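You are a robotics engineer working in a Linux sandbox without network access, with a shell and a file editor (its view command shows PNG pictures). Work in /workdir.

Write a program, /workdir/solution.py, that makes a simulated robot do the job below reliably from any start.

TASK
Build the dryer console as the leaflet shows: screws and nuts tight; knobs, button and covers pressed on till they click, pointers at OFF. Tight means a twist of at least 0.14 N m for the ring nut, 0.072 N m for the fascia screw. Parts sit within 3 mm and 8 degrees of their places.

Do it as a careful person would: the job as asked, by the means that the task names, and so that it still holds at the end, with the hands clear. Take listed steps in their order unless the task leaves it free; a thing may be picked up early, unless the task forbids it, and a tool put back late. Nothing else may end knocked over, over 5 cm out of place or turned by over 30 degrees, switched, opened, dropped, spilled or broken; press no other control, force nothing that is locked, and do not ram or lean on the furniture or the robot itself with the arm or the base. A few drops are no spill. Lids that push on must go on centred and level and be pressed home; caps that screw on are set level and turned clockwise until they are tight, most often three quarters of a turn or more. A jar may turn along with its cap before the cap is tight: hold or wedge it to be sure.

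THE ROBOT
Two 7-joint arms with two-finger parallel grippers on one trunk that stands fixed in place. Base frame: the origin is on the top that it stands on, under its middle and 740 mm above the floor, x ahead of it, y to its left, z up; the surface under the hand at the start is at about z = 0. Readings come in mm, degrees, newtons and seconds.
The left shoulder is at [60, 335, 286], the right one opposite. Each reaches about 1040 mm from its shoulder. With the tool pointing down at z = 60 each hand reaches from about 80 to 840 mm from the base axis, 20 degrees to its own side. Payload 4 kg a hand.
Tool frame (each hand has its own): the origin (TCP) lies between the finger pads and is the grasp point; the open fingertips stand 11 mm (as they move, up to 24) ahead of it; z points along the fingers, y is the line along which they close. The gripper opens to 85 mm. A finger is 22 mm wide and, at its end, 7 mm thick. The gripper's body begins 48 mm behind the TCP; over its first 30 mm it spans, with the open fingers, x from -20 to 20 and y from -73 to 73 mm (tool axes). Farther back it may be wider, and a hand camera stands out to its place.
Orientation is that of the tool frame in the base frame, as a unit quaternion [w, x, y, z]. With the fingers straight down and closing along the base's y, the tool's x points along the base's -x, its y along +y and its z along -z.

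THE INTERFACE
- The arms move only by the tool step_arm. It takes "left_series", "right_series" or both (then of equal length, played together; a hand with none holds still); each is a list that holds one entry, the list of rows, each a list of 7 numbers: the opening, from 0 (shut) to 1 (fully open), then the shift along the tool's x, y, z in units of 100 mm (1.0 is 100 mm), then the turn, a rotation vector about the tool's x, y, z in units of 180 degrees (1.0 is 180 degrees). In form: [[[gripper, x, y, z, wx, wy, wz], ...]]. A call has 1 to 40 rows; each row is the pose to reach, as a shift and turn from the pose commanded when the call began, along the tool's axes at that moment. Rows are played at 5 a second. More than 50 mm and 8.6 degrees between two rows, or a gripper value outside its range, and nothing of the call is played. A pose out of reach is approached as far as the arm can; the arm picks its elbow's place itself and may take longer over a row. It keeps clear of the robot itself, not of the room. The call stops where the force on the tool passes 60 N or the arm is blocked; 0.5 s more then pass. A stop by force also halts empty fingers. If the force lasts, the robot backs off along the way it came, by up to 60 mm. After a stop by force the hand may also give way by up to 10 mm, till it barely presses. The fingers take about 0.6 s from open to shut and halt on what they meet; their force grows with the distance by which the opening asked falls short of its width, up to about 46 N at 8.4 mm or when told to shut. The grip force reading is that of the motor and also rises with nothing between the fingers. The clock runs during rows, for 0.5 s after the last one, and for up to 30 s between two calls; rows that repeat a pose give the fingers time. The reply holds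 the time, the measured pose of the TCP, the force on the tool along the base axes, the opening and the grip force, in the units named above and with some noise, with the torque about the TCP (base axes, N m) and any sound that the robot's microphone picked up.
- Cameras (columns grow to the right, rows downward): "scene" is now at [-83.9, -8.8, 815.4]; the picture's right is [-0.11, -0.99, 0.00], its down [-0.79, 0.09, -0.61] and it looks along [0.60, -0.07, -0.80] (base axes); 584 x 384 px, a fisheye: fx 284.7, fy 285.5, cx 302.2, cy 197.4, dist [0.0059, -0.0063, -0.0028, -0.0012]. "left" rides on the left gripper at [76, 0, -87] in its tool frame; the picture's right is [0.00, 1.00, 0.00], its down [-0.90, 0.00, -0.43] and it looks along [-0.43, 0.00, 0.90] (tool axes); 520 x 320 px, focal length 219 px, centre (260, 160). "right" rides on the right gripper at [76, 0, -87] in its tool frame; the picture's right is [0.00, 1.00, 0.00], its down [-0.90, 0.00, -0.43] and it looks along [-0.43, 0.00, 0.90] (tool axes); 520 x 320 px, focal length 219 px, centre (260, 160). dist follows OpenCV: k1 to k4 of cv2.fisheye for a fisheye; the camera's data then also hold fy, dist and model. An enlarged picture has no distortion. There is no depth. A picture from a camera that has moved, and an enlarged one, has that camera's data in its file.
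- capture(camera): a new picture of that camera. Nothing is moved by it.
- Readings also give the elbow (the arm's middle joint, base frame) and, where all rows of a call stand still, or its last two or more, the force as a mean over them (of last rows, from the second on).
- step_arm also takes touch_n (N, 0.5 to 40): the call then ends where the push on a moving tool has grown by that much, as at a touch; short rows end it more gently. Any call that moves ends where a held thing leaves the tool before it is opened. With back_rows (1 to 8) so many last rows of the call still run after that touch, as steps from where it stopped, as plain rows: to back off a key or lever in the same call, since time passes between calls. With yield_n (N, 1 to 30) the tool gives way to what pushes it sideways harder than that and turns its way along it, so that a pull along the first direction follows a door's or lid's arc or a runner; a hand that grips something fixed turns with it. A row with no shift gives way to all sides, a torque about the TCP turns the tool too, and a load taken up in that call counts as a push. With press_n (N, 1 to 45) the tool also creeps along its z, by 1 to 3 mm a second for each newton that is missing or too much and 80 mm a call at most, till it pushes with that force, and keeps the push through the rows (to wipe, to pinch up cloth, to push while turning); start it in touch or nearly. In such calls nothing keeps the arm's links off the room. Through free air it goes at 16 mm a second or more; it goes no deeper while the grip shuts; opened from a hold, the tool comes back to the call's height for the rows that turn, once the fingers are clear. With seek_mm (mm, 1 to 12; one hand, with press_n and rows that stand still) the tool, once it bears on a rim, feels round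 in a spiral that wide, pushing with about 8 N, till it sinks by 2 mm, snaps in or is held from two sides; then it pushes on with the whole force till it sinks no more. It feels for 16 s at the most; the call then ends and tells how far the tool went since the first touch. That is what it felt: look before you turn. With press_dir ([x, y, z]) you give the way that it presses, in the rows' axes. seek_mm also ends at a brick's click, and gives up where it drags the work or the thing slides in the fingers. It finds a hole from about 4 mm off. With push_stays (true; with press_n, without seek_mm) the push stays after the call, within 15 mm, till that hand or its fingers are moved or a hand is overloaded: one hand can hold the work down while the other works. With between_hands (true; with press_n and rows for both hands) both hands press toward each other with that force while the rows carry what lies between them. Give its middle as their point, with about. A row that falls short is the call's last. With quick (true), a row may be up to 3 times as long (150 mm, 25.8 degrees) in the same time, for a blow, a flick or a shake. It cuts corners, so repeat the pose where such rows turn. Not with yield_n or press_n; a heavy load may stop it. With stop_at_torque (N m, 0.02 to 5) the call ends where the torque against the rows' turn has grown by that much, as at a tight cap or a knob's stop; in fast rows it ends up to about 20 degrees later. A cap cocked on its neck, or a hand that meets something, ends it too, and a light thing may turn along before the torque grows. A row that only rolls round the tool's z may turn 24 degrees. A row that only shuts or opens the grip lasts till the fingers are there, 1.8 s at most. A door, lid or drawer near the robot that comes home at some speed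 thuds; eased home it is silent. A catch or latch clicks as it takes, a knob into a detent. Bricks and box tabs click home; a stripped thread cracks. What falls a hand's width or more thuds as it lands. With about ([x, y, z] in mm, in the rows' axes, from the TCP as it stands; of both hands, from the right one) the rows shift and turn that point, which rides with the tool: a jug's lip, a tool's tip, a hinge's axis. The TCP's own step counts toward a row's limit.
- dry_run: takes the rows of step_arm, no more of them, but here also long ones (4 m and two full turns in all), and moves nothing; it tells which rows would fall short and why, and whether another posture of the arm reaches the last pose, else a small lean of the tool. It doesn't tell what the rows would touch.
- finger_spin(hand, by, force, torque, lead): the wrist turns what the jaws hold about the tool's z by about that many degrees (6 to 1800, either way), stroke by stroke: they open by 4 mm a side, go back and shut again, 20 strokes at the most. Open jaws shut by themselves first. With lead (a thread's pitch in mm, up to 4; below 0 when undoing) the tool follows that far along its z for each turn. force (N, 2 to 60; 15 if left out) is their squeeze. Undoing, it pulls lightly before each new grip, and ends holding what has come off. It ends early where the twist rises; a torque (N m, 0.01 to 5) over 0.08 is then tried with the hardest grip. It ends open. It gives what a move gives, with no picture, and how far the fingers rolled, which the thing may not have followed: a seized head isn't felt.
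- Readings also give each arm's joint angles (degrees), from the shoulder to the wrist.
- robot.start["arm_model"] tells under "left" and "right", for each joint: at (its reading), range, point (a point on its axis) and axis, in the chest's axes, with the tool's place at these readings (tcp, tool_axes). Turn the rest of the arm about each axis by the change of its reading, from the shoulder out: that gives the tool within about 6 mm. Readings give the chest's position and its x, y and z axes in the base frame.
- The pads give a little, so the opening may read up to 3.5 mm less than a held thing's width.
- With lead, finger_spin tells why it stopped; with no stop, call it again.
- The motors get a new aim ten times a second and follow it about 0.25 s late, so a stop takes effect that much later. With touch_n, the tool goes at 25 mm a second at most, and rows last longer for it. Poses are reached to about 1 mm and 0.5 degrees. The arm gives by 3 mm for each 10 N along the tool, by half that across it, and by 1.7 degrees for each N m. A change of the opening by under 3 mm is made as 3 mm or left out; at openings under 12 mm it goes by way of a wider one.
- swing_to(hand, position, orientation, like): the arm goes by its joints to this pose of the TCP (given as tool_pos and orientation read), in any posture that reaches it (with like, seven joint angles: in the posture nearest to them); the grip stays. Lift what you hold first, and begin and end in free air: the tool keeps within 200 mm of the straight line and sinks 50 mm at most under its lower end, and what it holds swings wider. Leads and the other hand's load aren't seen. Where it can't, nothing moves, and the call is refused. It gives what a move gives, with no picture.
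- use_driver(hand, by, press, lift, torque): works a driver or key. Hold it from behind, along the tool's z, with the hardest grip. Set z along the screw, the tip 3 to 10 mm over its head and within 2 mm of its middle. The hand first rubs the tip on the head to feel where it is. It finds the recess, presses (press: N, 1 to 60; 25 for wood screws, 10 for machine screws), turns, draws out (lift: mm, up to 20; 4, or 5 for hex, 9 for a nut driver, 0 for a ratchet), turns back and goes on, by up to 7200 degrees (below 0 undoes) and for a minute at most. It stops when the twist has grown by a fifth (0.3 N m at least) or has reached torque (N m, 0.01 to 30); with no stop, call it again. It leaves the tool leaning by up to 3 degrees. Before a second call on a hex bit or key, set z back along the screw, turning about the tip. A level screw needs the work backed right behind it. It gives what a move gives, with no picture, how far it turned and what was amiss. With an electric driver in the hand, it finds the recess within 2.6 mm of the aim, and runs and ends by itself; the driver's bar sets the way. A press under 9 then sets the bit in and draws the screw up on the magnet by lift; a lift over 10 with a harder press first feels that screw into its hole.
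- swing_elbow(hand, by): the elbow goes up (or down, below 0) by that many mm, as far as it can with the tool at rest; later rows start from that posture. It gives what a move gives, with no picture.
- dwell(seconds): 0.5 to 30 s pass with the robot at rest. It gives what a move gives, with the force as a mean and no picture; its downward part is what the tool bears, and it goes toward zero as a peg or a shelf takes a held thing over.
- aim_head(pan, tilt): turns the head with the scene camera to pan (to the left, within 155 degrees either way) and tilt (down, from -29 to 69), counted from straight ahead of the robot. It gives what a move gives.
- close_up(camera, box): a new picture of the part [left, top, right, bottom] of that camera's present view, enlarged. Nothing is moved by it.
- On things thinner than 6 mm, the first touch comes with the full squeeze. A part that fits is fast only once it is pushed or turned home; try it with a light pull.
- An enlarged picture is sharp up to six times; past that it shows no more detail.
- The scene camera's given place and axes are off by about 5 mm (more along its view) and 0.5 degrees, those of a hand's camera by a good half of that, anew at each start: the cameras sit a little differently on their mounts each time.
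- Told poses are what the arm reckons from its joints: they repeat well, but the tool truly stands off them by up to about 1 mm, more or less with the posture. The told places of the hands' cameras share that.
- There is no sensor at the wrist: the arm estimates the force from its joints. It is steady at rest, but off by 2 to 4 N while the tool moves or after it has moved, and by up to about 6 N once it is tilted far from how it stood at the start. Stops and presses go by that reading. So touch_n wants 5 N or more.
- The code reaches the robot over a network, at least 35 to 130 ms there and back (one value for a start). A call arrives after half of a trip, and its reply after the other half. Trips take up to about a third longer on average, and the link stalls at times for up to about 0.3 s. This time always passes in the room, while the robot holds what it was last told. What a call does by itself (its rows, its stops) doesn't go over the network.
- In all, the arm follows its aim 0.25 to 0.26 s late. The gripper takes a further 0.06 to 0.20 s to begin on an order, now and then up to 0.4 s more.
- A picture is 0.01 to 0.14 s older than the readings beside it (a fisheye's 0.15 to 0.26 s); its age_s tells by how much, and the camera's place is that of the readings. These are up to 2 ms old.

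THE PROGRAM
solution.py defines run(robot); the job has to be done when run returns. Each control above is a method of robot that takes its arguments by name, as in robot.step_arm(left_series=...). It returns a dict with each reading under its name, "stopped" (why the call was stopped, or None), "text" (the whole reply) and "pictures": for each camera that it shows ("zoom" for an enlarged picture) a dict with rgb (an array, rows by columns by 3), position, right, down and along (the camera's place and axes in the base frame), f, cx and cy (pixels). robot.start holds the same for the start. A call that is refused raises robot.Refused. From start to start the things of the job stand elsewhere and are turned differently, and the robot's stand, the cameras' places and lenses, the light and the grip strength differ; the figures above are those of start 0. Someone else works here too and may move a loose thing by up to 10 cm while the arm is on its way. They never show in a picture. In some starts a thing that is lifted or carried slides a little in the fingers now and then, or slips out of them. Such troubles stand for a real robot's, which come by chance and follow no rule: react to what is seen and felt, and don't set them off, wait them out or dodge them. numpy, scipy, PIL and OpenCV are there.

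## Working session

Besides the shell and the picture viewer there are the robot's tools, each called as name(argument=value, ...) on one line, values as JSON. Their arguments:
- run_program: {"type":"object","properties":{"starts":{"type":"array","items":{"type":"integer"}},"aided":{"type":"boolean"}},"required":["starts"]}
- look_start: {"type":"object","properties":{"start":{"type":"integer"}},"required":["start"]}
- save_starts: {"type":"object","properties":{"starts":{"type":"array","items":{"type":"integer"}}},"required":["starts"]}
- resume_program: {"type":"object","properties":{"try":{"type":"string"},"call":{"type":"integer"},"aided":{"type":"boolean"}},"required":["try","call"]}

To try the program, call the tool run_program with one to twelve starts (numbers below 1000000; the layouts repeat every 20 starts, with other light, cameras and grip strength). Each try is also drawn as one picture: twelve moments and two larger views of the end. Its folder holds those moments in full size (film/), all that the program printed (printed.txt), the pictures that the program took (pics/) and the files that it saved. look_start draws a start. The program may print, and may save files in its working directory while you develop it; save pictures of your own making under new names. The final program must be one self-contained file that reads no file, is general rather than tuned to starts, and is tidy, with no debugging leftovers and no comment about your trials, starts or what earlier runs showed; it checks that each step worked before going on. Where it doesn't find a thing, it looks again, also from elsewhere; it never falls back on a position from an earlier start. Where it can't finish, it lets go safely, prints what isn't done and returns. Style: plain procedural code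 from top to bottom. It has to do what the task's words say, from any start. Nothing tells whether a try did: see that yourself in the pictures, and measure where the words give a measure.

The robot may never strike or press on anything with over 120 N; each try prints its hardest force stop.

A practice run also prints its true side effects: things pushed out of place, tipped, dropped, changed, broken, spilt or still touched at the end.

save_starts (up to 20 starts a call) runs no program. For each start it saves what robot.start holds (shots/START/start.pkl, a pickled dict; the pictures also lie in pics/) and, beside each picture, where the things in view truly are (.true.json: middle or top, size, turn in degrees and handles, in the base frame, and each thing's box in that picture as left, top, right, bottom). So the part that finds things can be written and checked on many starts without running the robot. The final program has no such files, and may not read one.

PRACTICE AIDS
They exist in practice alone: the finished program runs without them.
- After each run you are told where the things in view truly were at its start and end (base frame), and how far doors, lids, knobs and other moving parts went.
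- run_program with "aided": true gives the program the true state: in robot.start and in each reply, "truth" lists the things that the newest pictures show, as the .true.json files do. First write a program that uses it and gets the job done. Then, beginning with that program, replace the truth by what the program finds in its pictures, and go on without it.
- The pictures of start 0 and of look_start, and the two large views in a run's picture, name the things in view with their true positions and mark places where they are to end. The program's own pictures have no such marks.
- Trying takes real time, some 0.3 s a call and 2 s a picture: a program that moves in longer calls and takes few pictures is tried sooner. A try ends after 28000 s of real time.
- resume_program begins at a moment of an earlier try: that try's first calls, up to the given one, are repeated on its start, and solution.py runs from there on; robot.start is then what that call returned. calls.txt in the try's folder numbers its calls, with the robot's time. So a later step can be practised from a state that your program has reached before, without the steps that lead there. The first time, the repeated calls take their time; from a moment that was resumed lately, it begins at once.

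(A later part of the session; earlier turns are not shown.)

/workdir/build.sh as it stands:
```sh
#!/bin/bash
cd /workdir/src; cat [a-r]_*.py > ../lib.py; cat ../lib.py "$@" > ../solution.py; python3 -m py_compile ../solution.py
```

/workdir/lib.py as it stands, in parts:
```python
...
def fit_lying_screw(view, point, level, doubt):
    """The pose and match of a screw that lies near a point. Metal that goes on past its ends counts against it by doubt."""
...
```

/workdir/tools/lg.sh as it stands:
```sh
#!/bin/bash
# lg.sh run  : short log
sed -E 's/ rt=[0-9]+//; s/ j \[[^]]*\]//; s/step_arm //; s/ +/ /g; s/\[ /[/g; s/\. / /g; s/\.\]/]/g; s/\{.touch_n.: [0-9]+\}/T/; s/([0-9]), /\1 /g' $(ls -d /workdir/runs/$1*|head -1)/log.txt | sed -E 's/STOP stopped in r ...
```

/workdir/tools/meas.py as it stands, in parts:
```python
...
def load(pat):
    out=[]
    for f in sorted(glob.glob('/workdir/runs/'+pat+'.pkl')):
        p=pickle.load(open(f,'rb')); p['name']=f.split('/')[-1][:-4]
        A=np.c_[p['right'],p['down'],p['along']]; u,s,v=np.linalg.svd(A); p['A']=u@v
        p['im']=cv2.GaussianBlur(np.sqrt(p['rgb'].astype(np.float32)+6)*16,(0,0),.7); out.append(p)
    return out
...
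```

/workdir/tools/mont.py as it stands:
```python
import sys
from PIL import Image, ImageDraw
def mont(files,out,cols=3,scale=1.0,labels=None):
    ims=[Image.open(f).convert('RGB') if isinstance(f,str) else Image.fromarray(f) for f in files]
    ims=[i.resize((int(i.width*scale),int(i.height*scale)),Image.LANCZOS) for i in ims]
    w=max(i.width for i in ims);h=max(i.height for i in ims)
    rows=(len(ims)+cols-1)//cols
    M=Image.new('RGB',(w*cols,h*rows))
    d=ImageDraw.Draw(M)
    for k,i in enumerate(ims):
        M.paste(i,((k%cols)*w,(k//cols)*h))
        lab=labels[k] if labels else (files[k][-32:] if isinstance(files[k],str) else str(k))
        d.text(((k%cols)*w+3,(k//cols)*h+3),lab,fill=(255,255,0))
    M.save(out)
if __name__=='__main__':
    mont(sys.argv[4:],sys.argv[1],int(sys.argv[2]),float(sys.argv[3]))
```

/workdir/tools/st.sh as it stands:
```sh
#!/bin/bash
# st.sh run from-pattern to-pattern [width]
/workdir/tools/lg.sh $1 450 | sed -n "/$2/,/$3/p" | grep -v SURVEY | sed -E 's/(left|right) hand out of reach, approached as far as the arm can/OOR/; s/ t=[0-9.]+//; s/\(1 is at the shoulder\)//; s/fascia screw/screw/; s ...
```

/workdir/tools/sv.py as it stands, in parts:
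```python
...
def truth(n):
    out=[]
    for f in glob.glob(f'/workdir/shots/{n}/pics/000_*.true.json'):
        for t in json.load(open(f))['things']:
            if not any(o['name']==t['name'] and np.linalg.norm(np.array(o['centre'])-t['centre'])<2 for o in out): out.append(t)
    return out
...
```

```bash
cd /workdir && cat /tmp/d2.py /tmp/d3.py; ls runs | tail -30; df -h /workdir | tail -1
```

```text
import sys,time,os,copy; sys.path.insert(0,'/workdir/tools')
from sv import *
np.set_printoptions(precision=1,suppress=True,linewidth=170)
run,k,name=sys.argv[1],int(sys.argv[2]),sys.argv[3]
s=pickle.load(open(f'/workdir/runs/{run}/s{k:02d}.pkl','rb'))
PLACE.update(s['PLACE']); LOOSE[:]=s['LOOSE']; WANTED.update(s['WANTED']); READINGS.update(s['READINGS'])
for n,seat in STEPS[:k]: add_to_housing(n,seat)
WANTED.update(s['WANTED'])
for p in sys.argv[4:]:
    v=revive(pickle.load(open(f'/workdir/runs/{run}/p{int(p):02d}.pkl','rb')))
    note_fixture(v,'housing'); LOOSE[:]=[]
    t=time.time(); note_strays(v,name)
    H=inverse(PLACE['housing'])
    print(p,f'{time.time()-t:.1f}s',[(as_vector(H@q['pose']).round(),round(q['match'],2)) for q in LOOSE])
    if 'screw' in name:
        v['covers']+=things(); print('   specks',[carry(H,x).round()[:2].tolist() for x in specks(v,FASCIA_Z+3,5,on_console)])
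import sys,re; sys.path.insert(0,'/workdir/tools')
from sv import *
np.set_printoptions(precision=1,suppress=True,linewidth=200)
for n,_ in STEPS: WANTED[n]=3
for n,seat in STEPS[:7]: add_to_housing(n,seat)
H=SHAPES['housing']; H['edges']=H['edges'][:-len(SHAPES['fascia']['edges'])]
rows=[]
for d in sorted(glob.glob('/workdir/runs/'+sys.argv[1]+'*')):
    on=0; c=0
    for l in open(d+'/log.txt'):
        if l.startswith('== step'): on=l.split()[2] in '78'
        m=re.match(r'\s+fit (v\d+) housing q=([\d.]+) \[(.*)\] d \[(.*)\] $',l.rstrip('\n'))
        if m and on and c<14:
            c+=1
            v=revive(pickle.load(open(f'{d}/{m[1]}.pkl','rb')))
            name,prior,sigma,axes,pose,q,covers,_=[f for f in v['fits'] if f[0]=='housing'][0]; v['covers']=covers
            p2,q2=fit(v,H,prior,sigma,axes)
            p3,q3=fit(v,SHAPES['fascia'],p2@shift(z=33),[1.5,1.5,.05,.02,.02,.3],axes)
            pt=axes[:3,3]; X=carry(inverse(pose),pt)[0]; a=np.array([X,0,38.])
            e=lambda P:carry(inverse(pose),carry(P,a))
            rows.append((d[-7:],m[1],round(X),int(lies_over(v['tool'])),q,q2,q3,e(p2),e(p3@shift(z=-33))))
for lo in (0,1):
    R=[r for r in rows if r[3]==lo]
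    print(lo,len(R),[np.percentile([100*r[i] for r in R],[0,10,50]) for i in (4,5,6)],'sd H',np.std([r[7] for r in R],0),'sd F-H',np.std([r[8]-r[7] for r in R],0))
for r in rows:
    if r[5]<.45 or np.linalg.norm((r[7]-r[8])[:2])>1.5: print(*r[:4],'%.2f %.2f %.2f'%r[4:7],r[7],r[8])
025_start3
025_start4
025_start5
025_start6
025_start7
026_start0
027_start0
027_start10
027_start11
027_start12
027_start13
027_start14
027_start15
027_start3
027_start4
027_start6
027_start8
027_start9
028_start16
029_start10
029_start12
029_start13
029_start15
029_start16
029_start17
029_start18
029_start19
029_start3
029_start6
030_start17
/dev/vda        252G  8.2G   73G  11% /
```

```bash
cd /workdir && sed -n '1,45p' runs/029_start12/log.txt | grep -i "speck\|SURVEY" | cut -c1-900; echo ...; sed -n '221,256p;309,372p' runs/029_start12/log.txt | cut -c1-220
```

```text
   SURVEY p02 {'leaflet': [355.0, -72.0, 91.0], 'housing': [536.0, -218.0, 100.0], 'switch ': [599.0, -552.0, 96.0]} [('timer swi', 655, -592, 0.63), ('heat swit', 584, -599, 0.61), ('time disp', 645, -507, 0.75), ('start swi', 574, -516, 0.72), ('fascia', 671, -200, 0.73), ('ring nut', 526, 134, 0.66), ('start but', 720, -569, 0.47), ('start but', 435, 56, 0.75), ('control k', 535, 78, 0.66), ('control k', 601, 89, 0.66), ('end cover', 495, -608, 0.74), ('end cover', 453, -478, 0.79)]
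   SURVEY p03 {'leaflet': [355.0, -72.0, 91.0], 'housing': [536.0, -218.0, 100.0], 'switch ': [599.0, -552.0, 96.0]} [('fascia', 671, -200, 0.73), ('ring nut', 526, 134, 0.66), ('start but', 720, -569, 0.47), ('start but', 435, 56, 0.75), ('control k', 535, 78, 0.66), ('control k', 601, 89, 0.66), ('timer swi', 655, -592, 0.64), ('heat swit', 584, -600, 0.63), ('signal sw', 727, -585, 0.68), ('buzzer', 718, -500, 0.81), ('time disp', 646, -508, 0.74), ('start swi', 575, -516, 0.72), ('end cover', 498, -605, 0.64), ('end cover', 453, -477, 0.79)]
   speck v001 [449. 184.   4.] q=0.03 [470.  187.5   5.7  11.9 -75.3  15.3]
   speck v002 [542. 200.   4.] q=0.38 [ 533.   199.4    5.7 -107.9   -5.7 -138. ]
   speck v003 [387. 131.   4.] q=0.60 [391.2 136.2   5.7  39.6 -68.5  50.6]
   speck v004 [310. 140.   4.] q=0.85 [308.9 149.2   1.7  62.7 -56.4  80.2]
   speck v005 [334. 480.   4.] q=0.10 [343.9 476.6   1.7  11.9 -75.3  15.3]
   speck v006 [351. 480.   4.] q=0.16 [ 342.6  465.6    1.7 -107.9   -5.7 -138. ]
   speck v007 [237. 465.   4.] q=0.16 [242.1 464.6   1.7  11.9 -75.3  15.3]
   speck v008 [252. 254.   4.] q=0.00 [246.8 261.4   1.7 -43.5 -66.9 -55.6]
   speck v009 [543. 191.   4.] q=0.23 [ 532.9  198.5    5.7 -104.8  -11.  -134.1]
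   speck v010 [309. 149.   4.] q=0.70 [309.1 149.2   1.7  62.7 -56.4  80.2]
   speck v011 [393. 138.   4.] q=0.63 [391.5 136.3   5.7  39.6 -68.5  50.6]
   SURVEY p04 {'leaflet': [355.0, -72.0, 91.0], 'housing': [536.0, -218.0, 100.0], 'switch ': [599.0, -552.0, 96.0], 'knob tr': [532.0, 137.0, 99.0]} [('fascia', 671, -200, 0.73), ('start but', 720, -569, 0.47), ('control k', 535, 78, 0.66), ('control k', 601, 89, 0.66), ('timer swi', 655, -592, 0.64), ('heat swit', 584, -600, 0.63), ('signal sw', 727, -585, 0.68), ('buzzer', 718, -500, 0.81), ('time disp', 646, -508, 0.74), ('start swi', 575, -516, 0.72), ('end cover', 498, -605, 0.64), ('end cover', 453, -477, 0.79), ('ring nut', 528, 133, 0.81), ('start but', 436, 56, 0.62), ('post', 402, 108, 0.7), ('post', 410, 58, 0.7), ('fascia sc', 309, 149, 0.7), ('fascia sc', 392, 136, 0.63)]
   SURVEY p05 {'leaflet': [355.0, -72.0, 91.0], 'housing': [536.0, -218.0, 100.0], 'switch ': [599.0, -552.0, 96.0], 'knob tr': [532.0, 137.0, 99.0]} [('start but', 720, -569, 0.47), ('timer swi', 655, -592, 0.64), ('heat swit', 584, -600, 0.63), ('signal sw', 727, -585, 0.68), ('buzzer', 718, -500, 0.81), ('time disp', 646, -508, 0.74), ('start swi', 575, -516, 0.72), ('end cover', 498, -605, 0.64), ('end cover', 453, -477, 0.79), ('fascia sc', 309, 149, 0.7), ('fascia sc', 392, 136, 0.63), ('fascia', 672, -199, 0.73), ('ring nut', 526, 133, 0.79), ('ring nut', 657, 155, 0.85), ('ring nut', 591, 144, 0.88), ('start but', 436, 55, 0.68), ('control k', 536, 77, 0.6), ('control k', 601, 88, 0.74), ('control k', 666, 98, 0.76), ('end cover', 590, 204, 0.5), ('post', 408, 58, 0.74), ('post', 400, 108, 0.73)]
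...
== step 7 fascia screw call 169 t=226.5
!! MISHAP no grip on it is free
170 t=228.4 rt=560 back_off<back_off step_arm r 1  [536.1, -219.1, 114.6] F [-1.9, -0.2, 0.2] w 66.6 0.0 j [0, 38, -21, 93, 16, 52, 73] 
171 t=231.0 rt=563 travel<overview step_arm l 9  [350.9, 135.8, 310.5] F [0.0, -1.2, 0.6] w 85.1 0.1 j [15, 2, -25, 105, 8, 66, -42] 
   fit v044 post q=0.18 [497.9  -2.7  41.    0.   -0.   -0. ] d [-3.1  4.8 -0.   0.  -0.  -0. ] W
   speck v044 [501.  -8.  41.] q=-0.45 [493.7   9.1  39.7   8.  -75.7  10.2]
   fit v045 post q=0.46 [514.  -99.2  41.    0.   -0.   -0. ] d [-10.   -5.7   0.    0.   -0.   -0. ] W
   speck v045 [524. -94.  41.] q=0.32 [ 511.8 -100.6   39.7 -104.8  -11.  -134.1]
   fit v046 post q=0.48 [ 516.3 -108.3   41.    -0.    -0.     0. ] d [-12.7  14.2  -0.   -0.   -0.    0. ] W
   speck v046 [ 529. -123.   41.] q=0.39 [ 515.  -120.3   39.7 -104.8  -11.  -134.1]
   fit v047 post q=0.23 [ 497.2 -245.2   41.     0.     0.     0. ] d [-14.8  -7.7   0.    0.    0.    0. ] W
   speck v047 [ 512. -238.   41.] q=0.69 [ 516.5 -235.7   39.7  -47.3  -65.2  -60.6]
   SURVEY p07 {'leaflet': [355.0, -72.0, 91.0], 'housing': [536.0, -218.0, 100.0], 'switch ': [599.0, -552.0, 96.0], 'knob tr': [532.0, 137.0, 99.0]} [('start but', 720, -569, 0.47), ('end cover', 453, -477, 0.79), ('fas
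   plan right w 14.7 lean -8 hand [ 510. -216.   64.  288.   -8.   -2.] target [-212.    0.   28.    0.    0.  140.] 0.0s
181 t=238.2 rt=583 travel<approach step_arm r 5  [508.2, -209.4, 108.2] F [-1.4, 0.4, 1.2] w 14.4 0.1 j [9, 36, -18, 99, 24, 50, 68] 
   fit v048 housing q=0.76 [ 536.1 -219.     0.1    0.2    0.1   99.4] d [-1.1 -0.3  0.1  0.2 -0.1 -0.2] 
   speck v048 [ 514. -228.   42.] q=0.53 [ 515.8 -237.5   39.7  -47.3  -65.2  -60.6]
   plan right w 14.7 lean -8 hand [ 509. -218.   64.  288.   -8.   -2.] target [-212.    0.   28.    0.    0.  140.] 0.0s
183 t=239.4 rt=586 take<bring step_arm r 1  [509.4, -218.1, 83.2] F [-1.4, 0.8, 1.4] w 14.4 0.0 j [8, 38, -17, 101, 26, 46, 68] 
184 t=240.9 rt=591 feel_down<take step_arm r 1 {'touch_n': 7} [509.6, -216.4, 62.9] F [-2.4, -1.1, 6.5] w 14.4 0.1 j [9, 40, -16, 102, 27, 43, 66] 
185 t=242.1 rt=601 take<bring step_arm r 1  [509.2, -216.0, 62.6] F [-2.8, -0.4, 6.2] w 0.0 34.3 j [9, 40, -16, 102, 27, 42, 66] 
186 t=243.7 rt=613 take<bring step_arm r 2  [509.1, -215.7, 63.4] F [-1.7, -0.1, 1.4] w 14.7 0.0 j [9, 40, -16, 102, 27, 43, 66] 
!! MISHAP the fingers didn't close on it
187 t=244.9 rt=618 back_off<back_off step_arm r 2  [509.9, -217.4, 112.4] F [-0.6, 0.2, -0.1] w 14.7 0.0 j [7, 36, -18, 99, 24, 50, 70] 
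   plan right w 14.7 lean -8 hand [ 509. -218.   64.  288.   -8.   -2.] target [-212.    0.   28.    0.    0.  150.] 0.0s
188 t=245.8 rt=619 travel<approach step_arm r 1  [507.2, -211.2, 108.1] F [-0.3, -0.8, -0.6] w 14.7 0.1 j [8, 36, -18, 99, 24, 49, 69] 
   fit v049 housing q=0.61 [ 536.5 -218.3    0.1    0.    -0.    99.4] d [ 0.6 -0.6  0.1  0.  -0.   0. ] 
   speck v049 [ 513. -230.   42.] q=0.60 [ 516.  -236.6   39.7  -47.3  -65.2  -60.6]
   plan right w 14.7 lean -8 hand [ 510. -217.   64.  288.   -8.   -2.] target [-212.    0.   28.    0.    0.  150.] 0.0s
190 t=247.1 rt=623 take<bring step_arm r 1  [509.1, -216.9, 82.9] F [-0.1, -0.1, 1.2] w 14.7 0.1 j [8, 38, -17, 101, 26, 46, 68] 
191 t=248.6 rt=627 feel_down<take step_arm r 1 {'touch_n': 7} [510.2, -216.0, 62.9] F [-2.7, 0.6, 6.5] w 14.7 0.1 j [9, 40, -16, 101, 27, 43, 66] 
192 t=249.6 rt=635 take<bring step_arm r 1  [509.9, -215.9, 62.7] F [-1.3, 1.9, 6.2] w 0.0 34.1 j [9, 40, -16, 102, 28, 43, 66] 
193 t=251.2 rt=646 take<bring step_arm r 2  [509.5, -215.8, 63.1] F [-0.3, 1.6, 1.7] w 14.7 0.2 j [9, 40, -16, 102, 28, 43, 66] 
!! MISHAP the fingers didn't close on it
194 t=252.3 rt=651 back_off<back_off step_arm r 2  [510.2, -216.6, 112.4] F [0.1, 0.8, -1.0] w 14.7 0.0 j [8, 36, -18, 99, 24, 50, 69] 
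   plan right w 14.7 lean -8 hand [ 510. -217.   64.  288.   -8.   -2.] target [-212.    0.   28.    0.    0.  150.] 0.0s
!! MISHAP the fingers didn't close on it
229 t=289.8 rt=815 back_off<back_off step_arm r 2  [510.4, -217.8, 112.4] F [-1.3, 1.5, 0.1] w 14.7 0.0 j [6, 36, -20, 99, 25, 50, 69] 
   plan right w 20.7 lean -8 hand [311. 130.  26.  96.   8.   1.] target [-212.    0.   28.    0.    0.  130.] 0.0s
230 t=292.8 rt=820 travel<travel step_arm l 12  [470.3, 524.3, 240.4] F [-0.5, -1.8, 0.0] w 85.1 0.0 j [-23, 23, 3, 90, -1, 67, 27] 
231 t=297.2 rt=827 travel<approach step_arm r 19  [371.7, 18.1, 115.5] F [-0.8, 0.5, 0.8] w 20.8 0.0 j [53, 32, 9, 101, -10, 45, -63] 
232 t=299.6 rt=831 travel<approach step_arm r 9  [311.6, 124.5, 71.2] F [-2.4, 0.0, 0.9] w 20.8 0.0 j [70, 41, 20, 97, -29, 41, -118] 
   speck v055 [310. 141.   4.] q=0.84 [307.6 148.3   1.7  62.7 -56.4  80.2]
   plan right w 20.7 lean -8 hand [310. 129.  26.  96.   8.   1.] target [-212.    0.   28.    0.    0.  130.] 0.0s
234 t=300.8 rt=834 take<bring step_arm r 1  [309.8, 129.3, 44.5] F [-0.6, 1.0, 1.9] w 20.8 0.0 j [70, 44, 18, 98, -30, 38, -118] 
235 t=302.6 rt=837 feel_down<take step_arm r 1 {'touch_n': 7} [309.8, 129.2, 25.3] F [-0.8, 0.0, 1.8] w 20.8 0.1 j [69, 46, 17, 98, -31, 34, -116] STOP stopped in row 1 (right hand): the force on the tool changed by as m
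236 t=303.6 rt=840 take<bring step_arm r 1  [309.7, 129.4, 25.4] F [-0.7, 0.7, 2.7] w 9.0 43.9 j [69, 46, 17, 98, -31, 34, -116] 
237 t=307.6 rt=851 travel<travel step_arm r 17  [559.8, -441.9, 148.2] F [-0.4, 1.9, 0.6] w 9.0 43.7 j [-7, 36, 10, 87, -7, 58, 6] 
238 t=310.5 rt=858 swing<travel swing_to r   [559.8, -441.4, 148.9] F [0.2, -0.1, -0.2] w 9.0 43.9 j [-2, 25, 7, 116, 27, 14, 0] 
239 t=314.4 rt=868 swing<travel swing_to r   [559.5, -441.1, 149.4] F [-2.3, -0.1, 1.7] w 9.0 43.7 j [-27, 28, 1, 127, 69, -28, -15] 
240 t=317.5 rt=877 swing<travel swing_to r   [559.9, -440.8, 149.9] F [-1.9, -2.1, 2.5] w 9.0 44.0 j [-47, 51, 0, 105, 105, -72, -25] 
241 t=318.5 rt=880 travel<line_up step_arm r 2  [559.5, -441.6, 86.1] F [-2.8, -1.8, 2.5] w 9.0 43.7 j [-47, 59, -1, 104, 103, -70, -18] 
   fit v056 fascia screw q=0.68 [ 571.5 -427.6   62.1   -0.7   -0.3 -130.6] d [-0.1 -0.  -0.2  0.  -0.8  0.1] 
   fit v056 fascia screw q=0.68 [ 571.5 -427.6   62.2   -0.5   -0.2 -130.6] d [ 0.  -0.  -0.3  0.  -0.6  0.1] W
   fit v056 housing q=0.69 [ 536.2 -217.     0.3   -0.3   -0.3   99.8] d [ 0.9 -0.1  0.4 -0.4  0.   0.2] 
243 t=320.1 rt=886 feel_down<line_up step_arm r 1 {'touch_n': 7} [559.9, -439.8, 66.0] F [-3.3, -1.4, 3.3] w 9.0 44.0 j [-47, 62, -1, 102, 102, -71, -16] 
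   fit v057 fascia screw q=0.57 [ 571.8 -425.6   42.    -0.3   -0.2 -130. ] d [-0.  -0.  -0.   0.  -0.4  0.1] 
   fit v057 fascia screw q=0.57 [ 571.8 -425.7   42.    -0.3   -0.2 -130. ] d [ 0.  -0.  -0.1  0.  -0.4  0.1] W
   fit v057 housing q=0.65 [ 536.7 -217.1    0.1   -0.3   -0.3   99.7] d [-0.2  0.1  0.2 -0.4  0.  -0.1] 
245 t=321.2 rt=889 lower<bring step_arm r 1  [560.3, -439.8, 64.2] F [-3.4, -1.1, 3.4] w 9.0 43.0 j [-48, 63, -1, 102, 102, -71, -15] 
246 t=322.2 rt=894 feel_down<lower step_arm r 1 {'touch_n': 7} [560.5, -440.1, 56.4] F [-4.2, -2.7, 9.4] w 9.0 44.0 j [-48, 64, -1, 102, 102, -71, -14] 
247 t=323.0 rt=900 feel_down<lower step_arm r 1 {'touch_n': 7} [560.6, -440.1, 56.4] F [-4.8, -2.4, 11.0] w 9.0 43.7 j [-48, 64, -1, 102, 102, -71, -15] 
   fit v058 fascia screw q=0.74 [ 573.1 -426.    32.2    0.3   -0.  -130.3] d [ 0.   0.  -0.5 -0.  -0.4  0. ] 
249 t=324.8 rt=911 release<bring step_arm r 2  [560.6, -440.2, 56.6] F [-2.5, -2.3, 3.9] w 16.6 0.0 j [-48, 64, -1, 102, 102, -71, -15] 
250 t=325.5 rt=914 release<bring step_arm r 1  [560.1, -439.5, 97.8] F [-2.7, -1.7, 1.8] w 16.6 0.1 j [-47, 58, -1, 104, 103, -71, -18] 
   fit v059 housing q=0.72 [ 537.6 -216.9   -0.4    0.     0.    99.6] d [ 0.1 -0.4 -0.4  0.  -0.  -0.2] 
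   fit v059 fascia screw q=0.68 [ 572.5 -426.6   32.7   -0.     0.1 -130.4] d [ 0.8  0.1  0.  -0.   0.  -0. ] 
252 t=326.8 rt=917 stand_up<travel step_arm r 2  [560.6, -439.9, 149.9] F [-3.0, -1.7, 1.5] w 16.6 0.0 j [-47, 52, -1, 105, 104, -73, -24] 
253 t=329.7 rt=922 swing<stand_up swing_to r   [560.7, -439.6, 150.4] F [-2.5, -0.7, 0.4] w 16.6 0.0 j [-29, 28, -1, 126, 72, -29, -17] 
254 t=332.7 rt=927 swing<stand_up swing_to r   [560.5, -439.6, 150.1] F [-1.2, -0.3, -0.8] w 16.6 0.0 j [-9, 24, -1, 117, 34, 14, -6] 
255 t=335.7 rt=931 swing<stand_up swing_to r   [560.8, -440.2, 149.9] F [-2.0, 0.0, 0.8] w 16.6 0.0 j [-13, 36, 0, 86, 0, 58, 1] 
256 t=336.9 rt=934 travel<hand_over step_arm r 3  [572.6, -426.8, 101.9] F [-2.3, -0.1, 2.7] w 19.8 0.1 j [-11, 40, 0, 88, 0, 52, 0] 
   fit v060 housing q=0.61 [ 537.4 -217.1    0.2    0.     0.    99.5] d [-0.2  0.3  0.2  0.1  0.  -0. ] 
   fit v060 fascia screw q=0.66 [ 572.9 -426.4   33.2   -0.     0.1 -130.5] d [-0.8  0.2 -0.   0.   0.  -0. ] 
258 t=337.9 rt=937 tighten<install step_arm r 1  [573.0, -426.0, 76.1] F [-0.3, 1.2, 0.8] w 19.8 0.0 j [-11, 43, 0, 88, 0, 49, 0] 
259 t=339.4 rt=943 feel_down<tighten step_arm r 1 {'touch_n': 7} [572.3, -426.4, 62.0] F [-1.1, -1.7, 2.5] w 19.8 0.1 j [-11, 44, 0, 89, 0, 47, 0] STOP stopped in row 1 (right hand): the force on the tool changed by as m
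260 t=340.2 rt=948 tighten<install step_arm r 1  [572.6, -426.5, 63.1] F [-0.7, -1.8, 1.1] w 19.8 0.0 j [-11, 44, 0, 89, 0, 47, 0] 
261 t=348.4 rt=983 run_down<tighten step_arm r 22  [573.1, -426.9, 63.1] F [-1.5, 1.0, 0.4] w 18.9 0.1 j [-24, 46, -22, 88, 21, 49, -16] 
262 t=356.9 rt=1017 run_down<tighten step_arm r 22  [572.8, -426.7, 63.0] F [-1.3, 0.7, 0.4] w 18.9 0.0 j [-24, 47, -22, 88, 21, 49, -17] 
263 t=365.1 rt=1050 run_down<tighten step_arm r 22  [573.0, -426.5, 63.3] F [-1.1, 1.5, 1.9] w 18.9 0.1 j [-24, 47, -23, 88, 22, 49, -17] 
264 t=373.6 rt=1085 run_down<tighten step_arm r 22  [572.7, -426.8, 63.0] F [-1.7, -0.4, -2.3] w 18.9 0.0 j [-25, 47, -24, 89, 24, 50, -18] 
265 t=381.8 rt=1122 run_down<tighten step_arm r 22  [573.5, -427.4, 62.7] F [-2.7, 0.1, -0.1] w 18.9 0.2 j [-22, 46, -19, 89, 19, 48, -14] 
266 t=390.2 rt=1160 run_down<tighten step_arm r 22  [573.5, -426.4, 63.5] F [0.0, -0.8, 0.4] w 18.9 0.0 j [-25, 47, -25, 88, 24, 50, -18] 
267 t=399.4 rt=1192 run_down<tighten step_arm r 22  [571.3, -426.7, 62.4] F [-0.4, -0.2, 1.2] w 18.9 0.0 j [-23, 46, -20, 89, 19, 48, -15] 
268 t=408.2 rt=1233 run_down<tighten step_arm r 22  [571.9, -426.6, 63.0] F [-0.6, 1.0, 0.9] w 18.2 0.0 j [-24, 46, -22, 89, 21, 49, -16] 
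269 t=435.6 rt=1323 tighten<install finger_spin r  {'by': 720, 'force': 15, 'torque': 0.1, 'lead': 0.8} [571.4, -426.7, 62.6] F [-0.4, 0.3, 0.3] w 14.7 0.1 j [-14, 44, -5, 89, 5, 47, -36] STOP the twist at the wrist rose
270 t=437.8 rt=1328 travel<hand_over step_arm r 8  [572.6, -426.1, 97.6] F [-2.1, -1.3, 0.5] w 18.9 0.0 j [-18, 42, -13, 87, 11, 52, -8] 
   fit v061 housing q=0.62 [ 536.1 -216.5   -0.5    0.     0.    99.5] d [ 0.9  1.2 -0.5  0.   0.   0. ] 
   fit v061 fascia screw q=0.77 [ 571.1 -425.9   27.     0.    -0.    99.5] d [-0.3  0.2 -0.  -0.  -0.   0. ] 
== step 8 fascia screw call 271 t=437.8
   plan left w 14.7 lean -8 hand [ 510. -217.   64.  288.   -8.   -2.] target [212.   0.  28.   0.   0. -20.] 0.0s
272 t=440.4 rt=1332 travel<travel step_arm r 8  [469.2, -610.5, 239.4] F [-0.4, -0.8, 0.9] w 18.9 0.2 j [-46, 30, -18, 81, 9, 71, 27] 
273 t=445.6 rt=1341 travel<approach step_arm l 19  [507.1, -210.8, 107.5] F [-1.3, -1.5, 0.4] w 14.7 0.0 j [56, 60, 19, 48, -21, 68, -148] 
   fit v062 housing q=0.83 [ 535.7 -216.4   -0.6    0.2    0.2   99.7] d [ 0.   0.3 -0.6  0.2 -0.   0.1] 
   speck v062 [ 513. -227.   41.] q=0.58 [ 515.3 -234.3   39.7  -47.3  -65.2  -60.6]
   plan left w 14.7 lean -8 hand [ 509. -216.   64.  288.   -8.   -2.] target [212.   0.  28.   0.   0. -20.] 0.0s
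275 t=446.9 rt=1344 take<bring step_arm l 1  [509.5, -215.6, 83.4] F [-1.1, -2.6, -0.9] w 14.7 0.1 j [55, 62, 19, 48, -22, 66, -147] 
276 t=448.5 rt=1349 feel_down<take step_arm l 1 {'touch_n': 7} [509.8, -216.8, 63.5] F [-0.8, 0.3, 4.4] w 14.7 0.1 j [56, 63, 18, 48, -22, 64, -147] 
277 t=449.6 rt=1358 take<bring step_arm l 1  [510.4, -216.7, 63.1] F [-0.6, -1.5, 4.3] w 0.0 33.7 j [56, 63, 19, 49, -22, 64, -147] 
278 t=451.3 rt=1370 take<bring step_arm l 2  [509.9, -216.7, 63.4] F [-0.5, -2.7, 0.5] w 14.7 0.1 j [56, 63, 19, 48, -22, 64, -147] 
```

```bash
cd /workdir && python3 tools/mont.py view/a.png 3 1 runs/029_start12/v003.jpg runs/029_start12/v011.jpg runs/029_start12/v047.jpg runs/029_start12/v049.jpg runs/029_start15/v051.jpg runs/029_start17/v046.jpg
```

```text
(no output)
```

View /workdir/view/a.png

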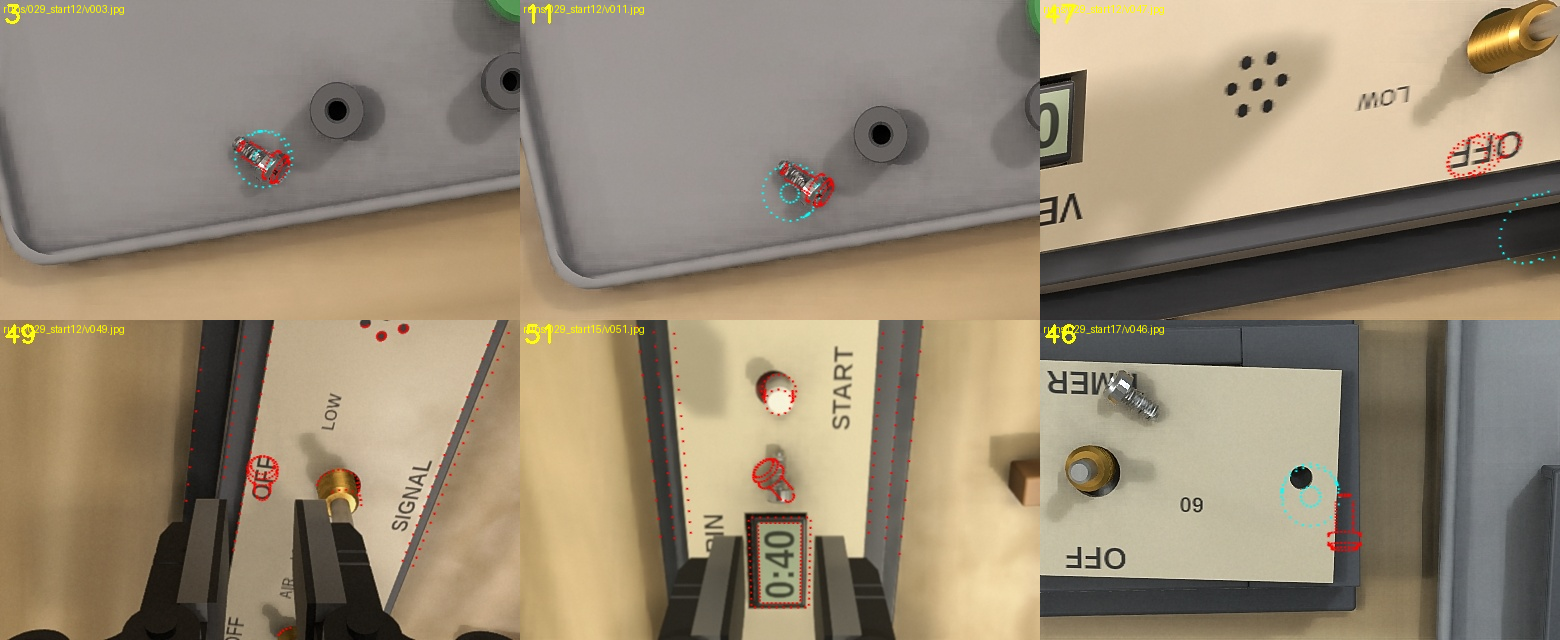

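```bash
cd /workdir && python3 - <<'E'
import pickle,cv2,numpy as np
ims=[]
for n in (49,50,51):
    v=pickle.load(open(f'runs/029_start15/v{n:03d}.pkl','rb'))
    ims.append(cv2.resize(v['rgb'][60:260,160:360],None,fx=2.6,fy=2.6,interpolation=cv2.INTER_CUBIC))
cv2.imwrite('view/a.png',np.hstack(ims)[...,::-1])
E
tools/st.sh 029_start15 "== step 8" "speck v052" 200
```

```text
== step 8 screw call 289
 plan right w 20.7 lean 0 hand [293 113 25 282 0 0] target [150 0 40 0 -76 0] 0.1s
290 travel<approach r 20 [290.7 112.5 67.8] F [-0.9 -0.2 0.6] w 21.7 0.0 
 speck v048 [292 117 4] q=0.68 [292.2 123.5 1.7 66.4 -53.8 85 ]
 plan right w 20.7 lean 0 hand [295 112 25 282 0 0] target [150 0 40 0 -76 0] 0.1s
292 take r 1 [295.3 111.6 44.7] F [-0.9 0.0 -0.2] w 21.7 0.0 
293 feel_down<take r 1 T [295.2 112.4 24.4] F [-0.9 -1.4 5.4] w 21.7 0.2 
294 take r 1 [293.4 113.1 24.6] F [-2.5 -1.1 6.6] w 8.7 39.9 
295 travel<line_up r 10 [483.2 -29.9 86.0] F [-0.3 -0.7 0.1] w 8.7 39.3 
 fit v049 screw q=0.48 [483.2 -19.2 63 56.2 -60.2 72.8] d [0.5 -0.1 -0.1 0 0 -0.1] 
 fit v049 screw q=0.48 [483.2 -19.7 62.4 56.1 -60.1 72.8] d [0 -0.1 0.6 0 -0.1 -0.1] W
 fit v049 housing q=0.54 [471.6 -169.6 -0.3 -0.3 -0.2 85.9] d [-1.6 0.7 -0.3 -0.3 0 -0.7] 
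297 feel_down<line_up r 1 T [480.0 -30.6 67.9] F [-0.7 -0.7 0.7] w 8.7 39.8 
 fit v050 screw q=0.50 [480.6 -19.8 45.4 56.7 -60.7 71.8] d [0.8 -0.1 -0.3 0 0.7 -0.1] 
 fit v050 screw q=0.49 [480.6 -20.6 44.3 56.6 -60.5 71.8] d [0 -0.1 0.8 0 0.4 -0.1] W
 fit v050 housing q=0.57 [473 -169.7 -0.1 -0.1 -0.1 86.3] d [0.1 -0.3 -0.2 -0.2 0 0.4] 
299 lower r 1 [481.9 -30.8 64.8] F [-0.7 -1.3 -0.2] w 8.7 39.4 
300 feel_down<lower r 1 T [482.3 -30.8 62.5] F [-0.8 -1.2 1.0] w 8.7 39.1 TOUCH 
301 release r 2 [482.3 -30.8 62.6] F [-0.6 -1.1 0.3] w 16.7 0.0 
302 release r 1 [481.9 -30.7 108.1] F [-0.4 -0.2 -0.5] w 16.7 0.0 
 fit v051 housing q=0.62 [472.9 -169.1 0.1 -0.3 -0.2 86.4] d [0.6 0.5 -0.1 -0.3 0.1 0.1] 
 speck v051 [482 -28 42] q=0.32 [484.5 -35.3 39.7 -39.6 -68.5 -50.6]
!! MISHAP it isn't where it was
304 back_off<back_off r 1 [482.5 -30.1 114.9] F [-0.5 -1.2 -2.0] w 16.7 0.0 
305 travel<travel r 13 [468.9 -428.1 241.2] F [-0.1 0.8 -0.9] w 16.7 0.1 
306 travel<overview l 16 [441.0 -28.6 310.2] F [-0.5 0.6 -2.1] w 85.1 0.0 
 fit v052 post q=0.09 [460.1 45.3 41 -0 -0 -0 ] d [-23.9 1.2 0 -0 -0 -0 ] W
 speck v052 [484 44 41] q=-0.21 [477.7 57.6 39.7 0 -76 0 ]
```

View /workdir/view/a.png

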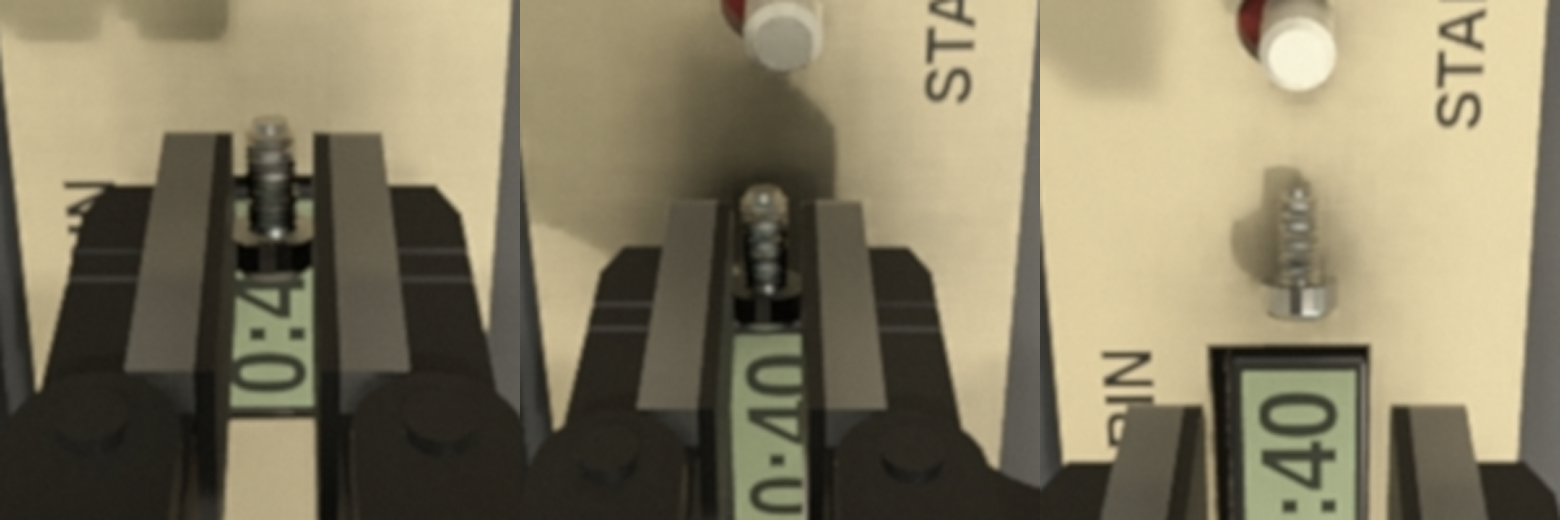

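```bash
cd /workdir && ls tools; ls runs | cut -d_ -f1 | uniq -c | tr '\n' ' '; echo; grep -c speck runs/*/log.txt | grep -v ":0" | tr '\n' ' '; echo; grep -h "plan.* w \(26.5\|20.5\) " runs/029*/log.txt | head; grep -l "fit_lying_screw" tools/*
```

```text
base.py
bundle.py
chk.py
ed.py
lg.sh
m.sh
m1.py
m2.py
m3.py
meas.py
mont.py
mv.py
sc.py
sc_old.py
st.sh
sv.py
t10.py
t11.py
t12.py
t8.py
t9.py
vv.sh
      1 002       1 003       1 004       1 005       1 006       3 008      10 009      10 010       1 011       1 012       1 013       1 014       1 015       1 016       1 017       1 018       1 019       1 020       1 021       1 022       1 023       4 024       8 025       1 026      12 027       1 028      10 029       1 030 
runs/024_start0/log.txt:56 runs/024_start1/log.txt:88 runs/024_start2/log.txt:56 runs/024_start3/log.txt:56 runs/025_start0/log.txt:10 runs/025_start1/log.txt:14 runs/025_start2/log.txt:6 runs/025_start3/log.txt:55 runs/025_start4/log.txt:89 runs/025_start5/log.txt:42 runs/025_start6/log.txt:97 runs/025_start7/log.txt:10 runs/027_start0/log.txt:9 runs/027_start10/log.txt:65 runs/027_start11/log.txt:9 runs/027_start12/log.txt:58 runs/027_start13/log.txt:4 runs/027_start14/log.txt:24 runs/027_start15/log.txt:480 runs/027_start3/log.txt:32 runs/027_start4/log.txt:7 runs/027_start6/log.txt:302 runs/027_start8/log.txt:17 runs/027_start9/log.txt:7 runs/029_start10/log.txt:9 runs/029_start12/log.txt:69 runs/029_start13/log.txt:6 runs/029_start15/log.txt:444 runs/029_start17/log.txt:330 runs/029_start18/log.txt:6 runs/029_start19/log.txt:6 runs/029_start3/log.txt:7 runs/029_start6/log.txt:11 
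   plan right w 26.5 lean 0 hand [ 525. -444.   25.  198.    0.    0.] target [146.   0.  40.   0. -76.   0.] 0.3s
   plan right w 26.5 lean 0 hand [ 581. -186.   25.  183.    0.    0.] target [146.   0.  40.   0. -76.   0.] 0.3s
   plan left w 26.5 lean 0 hand [445.  58.  25. -30.   0.  -0.] target [146.   0.  40.   0. -76.   0.] 0.3s
   plan left w 26.5 lean 0 hand [443.  61.  25. 321.  -0.  -0.] target [146.   0.  40.   0. -76.   0.] 0.3s
   plan left w 26.5 lean 0 hand [447.  59.  25. 321.  -0.  -0.] target [146.   0.  40.   0. -76.   0.] 0.3s
   plan left w 26.5 lean 0 hand [446.  59.  25. 324.   0.  -0.] target [146.   0.  40.   0. -76.   0.] 0.3s
   plan right w 26.5 lean 0 hand [ 526. -152.   25.  177.    0.   -0.] target [146.   0.  40.   0. -76.   0.] 0.3s
   plan right w 26.5 lean 0 hand [ 525. -150.   25.  168.   -0.    0.] target [146.   0.  40.   0. -76.   0.] 0.3s
   plan right w 26.5 lean 0 hand [ 528. -396.   25.  153.    0.   -0.] target [146.   0.  40.   0. -76.   0.] 0.3s
   plan left w 26.5 lean 0 hand [266. -24.  25. 117.   0.  -0.] target [146.   0.  40.   0. -76.   0.] 0.3s
tools/sc.py
```

```bash
cd /workdir && python3 - <<'E'
import sys; sys.path.insert(0,'tools')
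from sv import *
import os
for n in sorted(map(int,os.listdir('shots'))):
    T=truth(n)
    print(n,[(np.round(t['centre']).astype(int).tolist(),np.round(t['size']).astype(int).tolist(),t.get('turn')) for t in T if 'screw' in t['name'] and 'driver' not in t['name']])
print([t for t in truth(12) if 'screw' in t['name']])
print(sorted({t['name'] for t in truth(12)}))
E
```

```text
0 [([304, 197, 4], [9, 9, 15], None)]
1 [([322, 61, 4], [9, 9, 15], None)]
2 []
3 [([424, 76, 8], [9, 9, 15], None)]
4 [([475, 95, 8], [9, 9, 15], None)]
5 [([477, 83, 8], [9, 9, 15], None)]
6 [([415, -43, 4], [9, 9, 15], None)]
7 []
8 [([383, 98, 4], [9, 9, 15], None)]
9 [([259, -34, 4], [9, 9, 15], None)]
10 []
11 []
12 []
13 []
14 []
15 [([474, 181, 8], [9, 9, 15], None)]
16 [([291, 87, 4], [9, 9, 15], None)]
17 [([361, 202, 4], [9, 9, 15], None)]
18 [([383, 84, 4], [9, 9, 15], None)]
19 [([444, 245, 8], [9, 9, 15], None)]
20 []
21 []
29 []
36 []
56 []
1003 []
[]
['buzzer', 'console fascia', 'console housing', 'control knob', 'end cover', 'heat switch', 'ring nut', 'signal switch', 'start button', 'start switch', 'time display', 'timer switch']
```

```bash
cd /workdir && cat tools/sc.py; ls runs/029_start12 | grep -v "^[vps][0-9]"; head -c 1500 runs/029_start12/printed.txt; for d in runs/02[579]*; do echo $d $(grep -A14 "== step [78]" $d/log.txt | grep -m4 "plan" | sed -E 's/ +/ /g; s/target.*//' | cut -c6-60 | uniq | tr '\n' ';'); done | cut -c1-200
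```

```text
import sys,time; sys.path.insert(0,'/workdir/tools')
from sv import *
R=[]; t=time.time(); mode=sys.argv[1]
for d in sys.argv[2:]:
  for f in sorted(glob.glob(f'/workdir/runs/{d}*/v*.pkl')):
    v=pickle.load(open(f,'rb'))
    if 'point' not in v or (v['tool'][2,3]<200)!=(mode=='near'): continue
    p=v['point']; level=v.get('level',2.)
    pose,q=fit_lying_screw(v,p,level,0 if mode=='near' else 1.3); v['covers']=[]
    h=20*scale_at(v,pose)
    c=crop(v,draw(v,[(SHAPES['fascia screw'],pose,(255,0,0))]),carry(pose,[0,0,8]),h,1,130).copy(); cv2.putText(c,f'{q:.2f} {f[-11:-4]}',(1,12),0,.42,(0,0,255),1)
    R.append((q,c))
R.sort(key=lambda r:-r[0]); print(len(R),time.time()-t)
n=min(50,-(-len(R)//10)*10); ims=[r[1] for r in R[:n]]; ims+=[ims[0]*0]*(n-len(ims)); w=10
cv2.imwrite('/workdir/view/a.png',np.vstack([np.hstack(ims[i:i+w]) for i in range(0,n,w)])[...,::-1])
calls.txt
film
film.png
log.txt
moves.pkl
pics
printed.txt
solution.py
timer switch: it isn't where it was; trying again
fascia screw: no grip on it is free; trying again
fascia screw: the fingers didn't close on it; trying again
fascia screw: the fingers didn't close on it; trying again
fascia screw: the fingers didn't close on it; trying again
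fascia screw: the fingers didn't close on it; trying again
fascia screw: the fingers didn't close on it; trying again
fascia screw: the fingers didn't close on it; trying again
fascia screw: the fingers didn't close on it; trying again
fascia screw: the fingers didn't close on it; trying again
fascia screw: the fingers didn't close on it; trying again
fascia screw: the fingers didn't close on it; trying again
fascia screw: the fingers didn't close on it; trying again
fascia screw: the fingers didn't close on it; trying again
fascia screw: the fingers didn't close on it; trying again
fascia screw: the fingers didn't close on it; trying again
fascia screw: the fingers didn't close on it; trying again
fascia screw: the fingers didn't close on it; trying again
fascia screw: the fingers didn't close on it; trying again
fascia screw: the fingers came down on something; trying again
fascia screw: no grip on it is free; trying again
Stopped: the fascia screw can't be fitted. Not done: fascia screw, ring nut, ring nut, ring nut, start button, control knob, control knob, control knob, end cover, end cover.
runs/025_start0 left w 20.7 hand [292. 201. 25. -24. -0. -0.] ; left w 20.7 hand [294. 200. 25. -18. -0. -0.] ;
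runs/025_start1 right w 20.7 hand [327. 72. 25. 246. -0. 0.] ; left w 20.7 hand [363. 130. 25. 162. 0. 0.] ;
runs/025_start2 right w 20.7 hand [300. 9. 25. 180. 0. 0.] ; right w 20.7 hand [299. 10. 25. 186. -0. 0.] ; left w 20.7 hand [287. 55. 25. 186. -0. 0.] ;
runs/025_start3 right w 20.7 hand [248. -35. 26. 294. -11. -5.] ; right w 20.7 hand [246. -35. 26. 300. -10. -6.] ; left w 14.7 hand [420. 89. 25. 288. -0. -0.] ;
runs/025_start4 right w 20.7 hand [469. 106. 29. 300. -0. -0.] ; right w 20.7 hand [468. 104. 29. 306. -0. -0.] ; right w 20.7 hand [292. -15. 26. 354. 3. 24.] ;
runs/025_start5 right w 20.7 hand [274. 73. 25. 294. -0. -0.] ; right w 20.7 hand [273. 72. 25. 294. -0. -0.] ; left w 14.7 hand [464. 81. 25. 6. 0. -0.] ;
runs/025_start6 right w 20.7 hand [413. -30. 25. 276. -0. -0.] ; right w 20.7 hand [414. -31. 25. 276. -0. -0.] ; right w 20.7 hand [272. -21. 26. 228. -9. 8.] ; right w 20.7 hand [273. -23. 26. 222. 
runs/025_start7 left w 20.7 hand [319. 189. 25. 186. -0. 0.] ; left w 20.7 hand [442. 214. 25. 228. -0. 0.] ; left w 20.7 hand [443. 213. 29. 228. -0. 0.] ;
runs/027_start0 left w 14.7 hand [397. 145. 25. 108. -0. -0.] ; left w 20.7 hand [398. 144. 29. 108. -0. -0.] ; left w 20.7 hand [292. 201. 25. -24. -0. -0.] ; left w 20.7 hand [294. 201. 25. -24. -0.
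runs/027_start10 left w 14.7 hand [324. 184. 25. 84. -0. 0.] ; left w 14.7 hand [325. 184. 25. 84. -0. 0.] ; left w 20.7 hand [267. 152. 25. 246. 0. -0.] ;
runs/027_start11 right w 20.7 hand [313. 164. 25. 108. 0. 0.] ; right w 20.7 hand [314. 164. 25. 108. 0. 0.] ; left w 20.7 hand [260. 80. 25. 294. -0. -0.] ; left w 20.7 hand [262. 79. 25. 288. -0. -0
runs/027_start12 right w 20.7 hand [310. 130. 25. 96. 0. 0.] ; right w 20.7 hand [310. 129. 25. 96. 0. 0.] ;
runs/027_start13
runs/027_start14 right w 20.7 hand [367. -34. 25. 312. -0. -0.] ; right w 14.7 hand [366. -35. 25. 312. -0. -0.] ; left w 20.7 hand [404. -48. 25. 132. 0. 0.] ; left w 20.7 hand [406. -47. 25. 138. 0.
runs/027_start15 right w 20.7 hand [483. 188. 29. 216. -0. 0.] ; right w 20.7 hand [484. 187. 29. 210. -0. 0.] ;
runs/027_start3 right w 14.7 hand [420. 89. 29. 288. -0. -0.] ; right w 20.7 hand [421. 89. 29. 282. -0. -0.] ; right w 20.7 hand [253. -45. 27. 300. -21. -12.] ; right w 20.7 hand [252. -45. 27. 300.
runs/027_start4 right w 20.7 hand [469. 106. 29. 300. -0. -0.] ; right w 20.7 hand [469. 105. 29. 300. -0. -0.] ; right w 20.7 hand [287. -13. 26. 354. 4. 36.] ; right w 20.7 hand [287. -15. 26. 354. 
runs/027_start6 right w 20.7 hand [413. -30. 25. 276. -0. -0.] ; right w 20.7 hand [413. -31. 25. 276. -0. -0.] ; right w 20.7 hand [262. -33. 26. 228. -9. 8.] ; right w 20.7 hand [262. -32. 26. 222. 
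runs/027_start8 right w 20.7 hand [370. 99. 25. 360. 0. -0.] ; right w 20.7 hand [371. 98. 25. 360. 0. -0.] ; left w 20.7 hand [256. 109. 25. 120. -0. -0.] ; left w 20.7 hand [255. 114. 25. 300. -0. -
runs/027_start9 left w 20.7 hand [334. -43. 25. 294. -0. -0.] ; left w 20.7 hand [257. -23. 25. 282. -0. -0.] ; left w 20.7 hand [256. -23. 25. 282. -0. -0.] ;
runs/029_start10 right w 14.7 lean -8 hand [324. 199. 26. 270. -8. 0.] ; right w 14.7 lean -8 hand [325. 198. 26. 270. -8. 0.] ; left w 20.7 lean 0 hand [270. 158. 25. 246. 0. -0.] ;
runs/029_start12 right w 14.7 lean -8 hand [ 510. -216. 64. 288. -8. -2; left w 14.7 lean -8 hand [ 510. -217. 64. 288. -8. -2.; left w 14.7 lean -8 hand [ 509. -216. 64. 288. -8. -2.;
runs/029_start13 right w 20.7 lean -8 hand [269. -6. 26. 138. 5. 6.] ; right w 20.7 lean -8 hand [269. -4. 26. 138. 5. 6.] ; left w 20.7 lean -8 hand [329. 19. 26. 222. -5. 6.] ;
runs/029_start15 right w 20.7 lean -8 hand [483. 188. 26. 210. -4. 7.] ; right w 20.7 lean -8 hand [483. 186. 30. 210. -4. 7.] ; right w 20.7 lean 0 hand [293. 113. 25. 282. 0. 0.] ; right w 20.7 lean
runs/029_start16
runs/029_start17 right w 20.7 lean -8 hand [349. 205. 26. 348. -2. -8.]; right w 20.7 lean -8 hand [351. 205. 26. 348. -2. -8.]; right w 26.5 lean 0 hand [ 528. -396. 25. 153. 0. -0.];
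runs/029_start18 right w 20.7 lean -8 hand [346. 173. 26. 150. 4. 7.] ; right w 20.7 lean -8 hand [347. 173. 26. 150. 4. 7.] ; left w 20.7 lean -8 hand [385. 73. 26. 108. 8. 2.] ; left w 20.7 lean -8 
runs/029_start19 right w 20.7 lean -8 hand [409. 202. 30. 138. 5. 6.] ; right w 20.7 lean -8 hand [412. 201. 30. 138. 5. 6.] ; left w 14.7 lean -8 hand [452. 240. 30. 150. 4. 7.] ; left w 20.7 lean -8
runs/029_start3 right w 14.7 lean -8 hand [420. 88. 30. 288. -8. -2.] ; right w 14.7 lean -8 hand [421. 88. 30. 282. -8. -2.] ; left w 20.7 lean -14 hand [250. -40. 26. -60. -12. -7.; left w 20.7 lean
runs/029_start6 right w 20.7 lean -8 hand [413. -30. 26. 276. -8. -1.]; right w 20.7 lean -8 hand [414. -32. 26. 276. -8. -1.]; left w 26.5 lean 0 hand [266. -24. 25. 117. 0. -0.] ; left w 26.5 lean 0
```

```bash
cd /workdir && ./build.sh && cat > tools/sd.py <<'E'
import sys,time; sys.path.insert(0,'/workdir/tools')
from sv import *
D=[]
for f in sorted(glob.glob('/workdir/runs/0[2-9]*/v*.pkl')):
    v=pickle.load(open(f,'rb'))
    if 'point' not in v: continue
    run=f.split('/')[-2]
    if any(d['run']==run and np.linalg.norm(d['point']-v['point'])<4 and np.linalg.norm(d['tool']-v['tool'])<15 for d in D): continue
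    D.append({k:v[k] for k in ('rgb','f','centre','tool','camera','covers','point')}|dict(level=v.get('level',2.),run=run,tag=f[-8:-4],near=v['tool'][2,3]<200))
print(len(D),sum(d['near'] for d in D))
t=time.time()
for d in D: d['pose'],d['q']=fit_lying_screw(d,d['point'],d['level'],0 if d['near'] else 1.3)
print(time.time()-t)
pickle.dump(D,open('/tmp/screws.pkl','wb'))
E
python3 tools/sd.py
```

```text
1633 100
341.34807085990906
```

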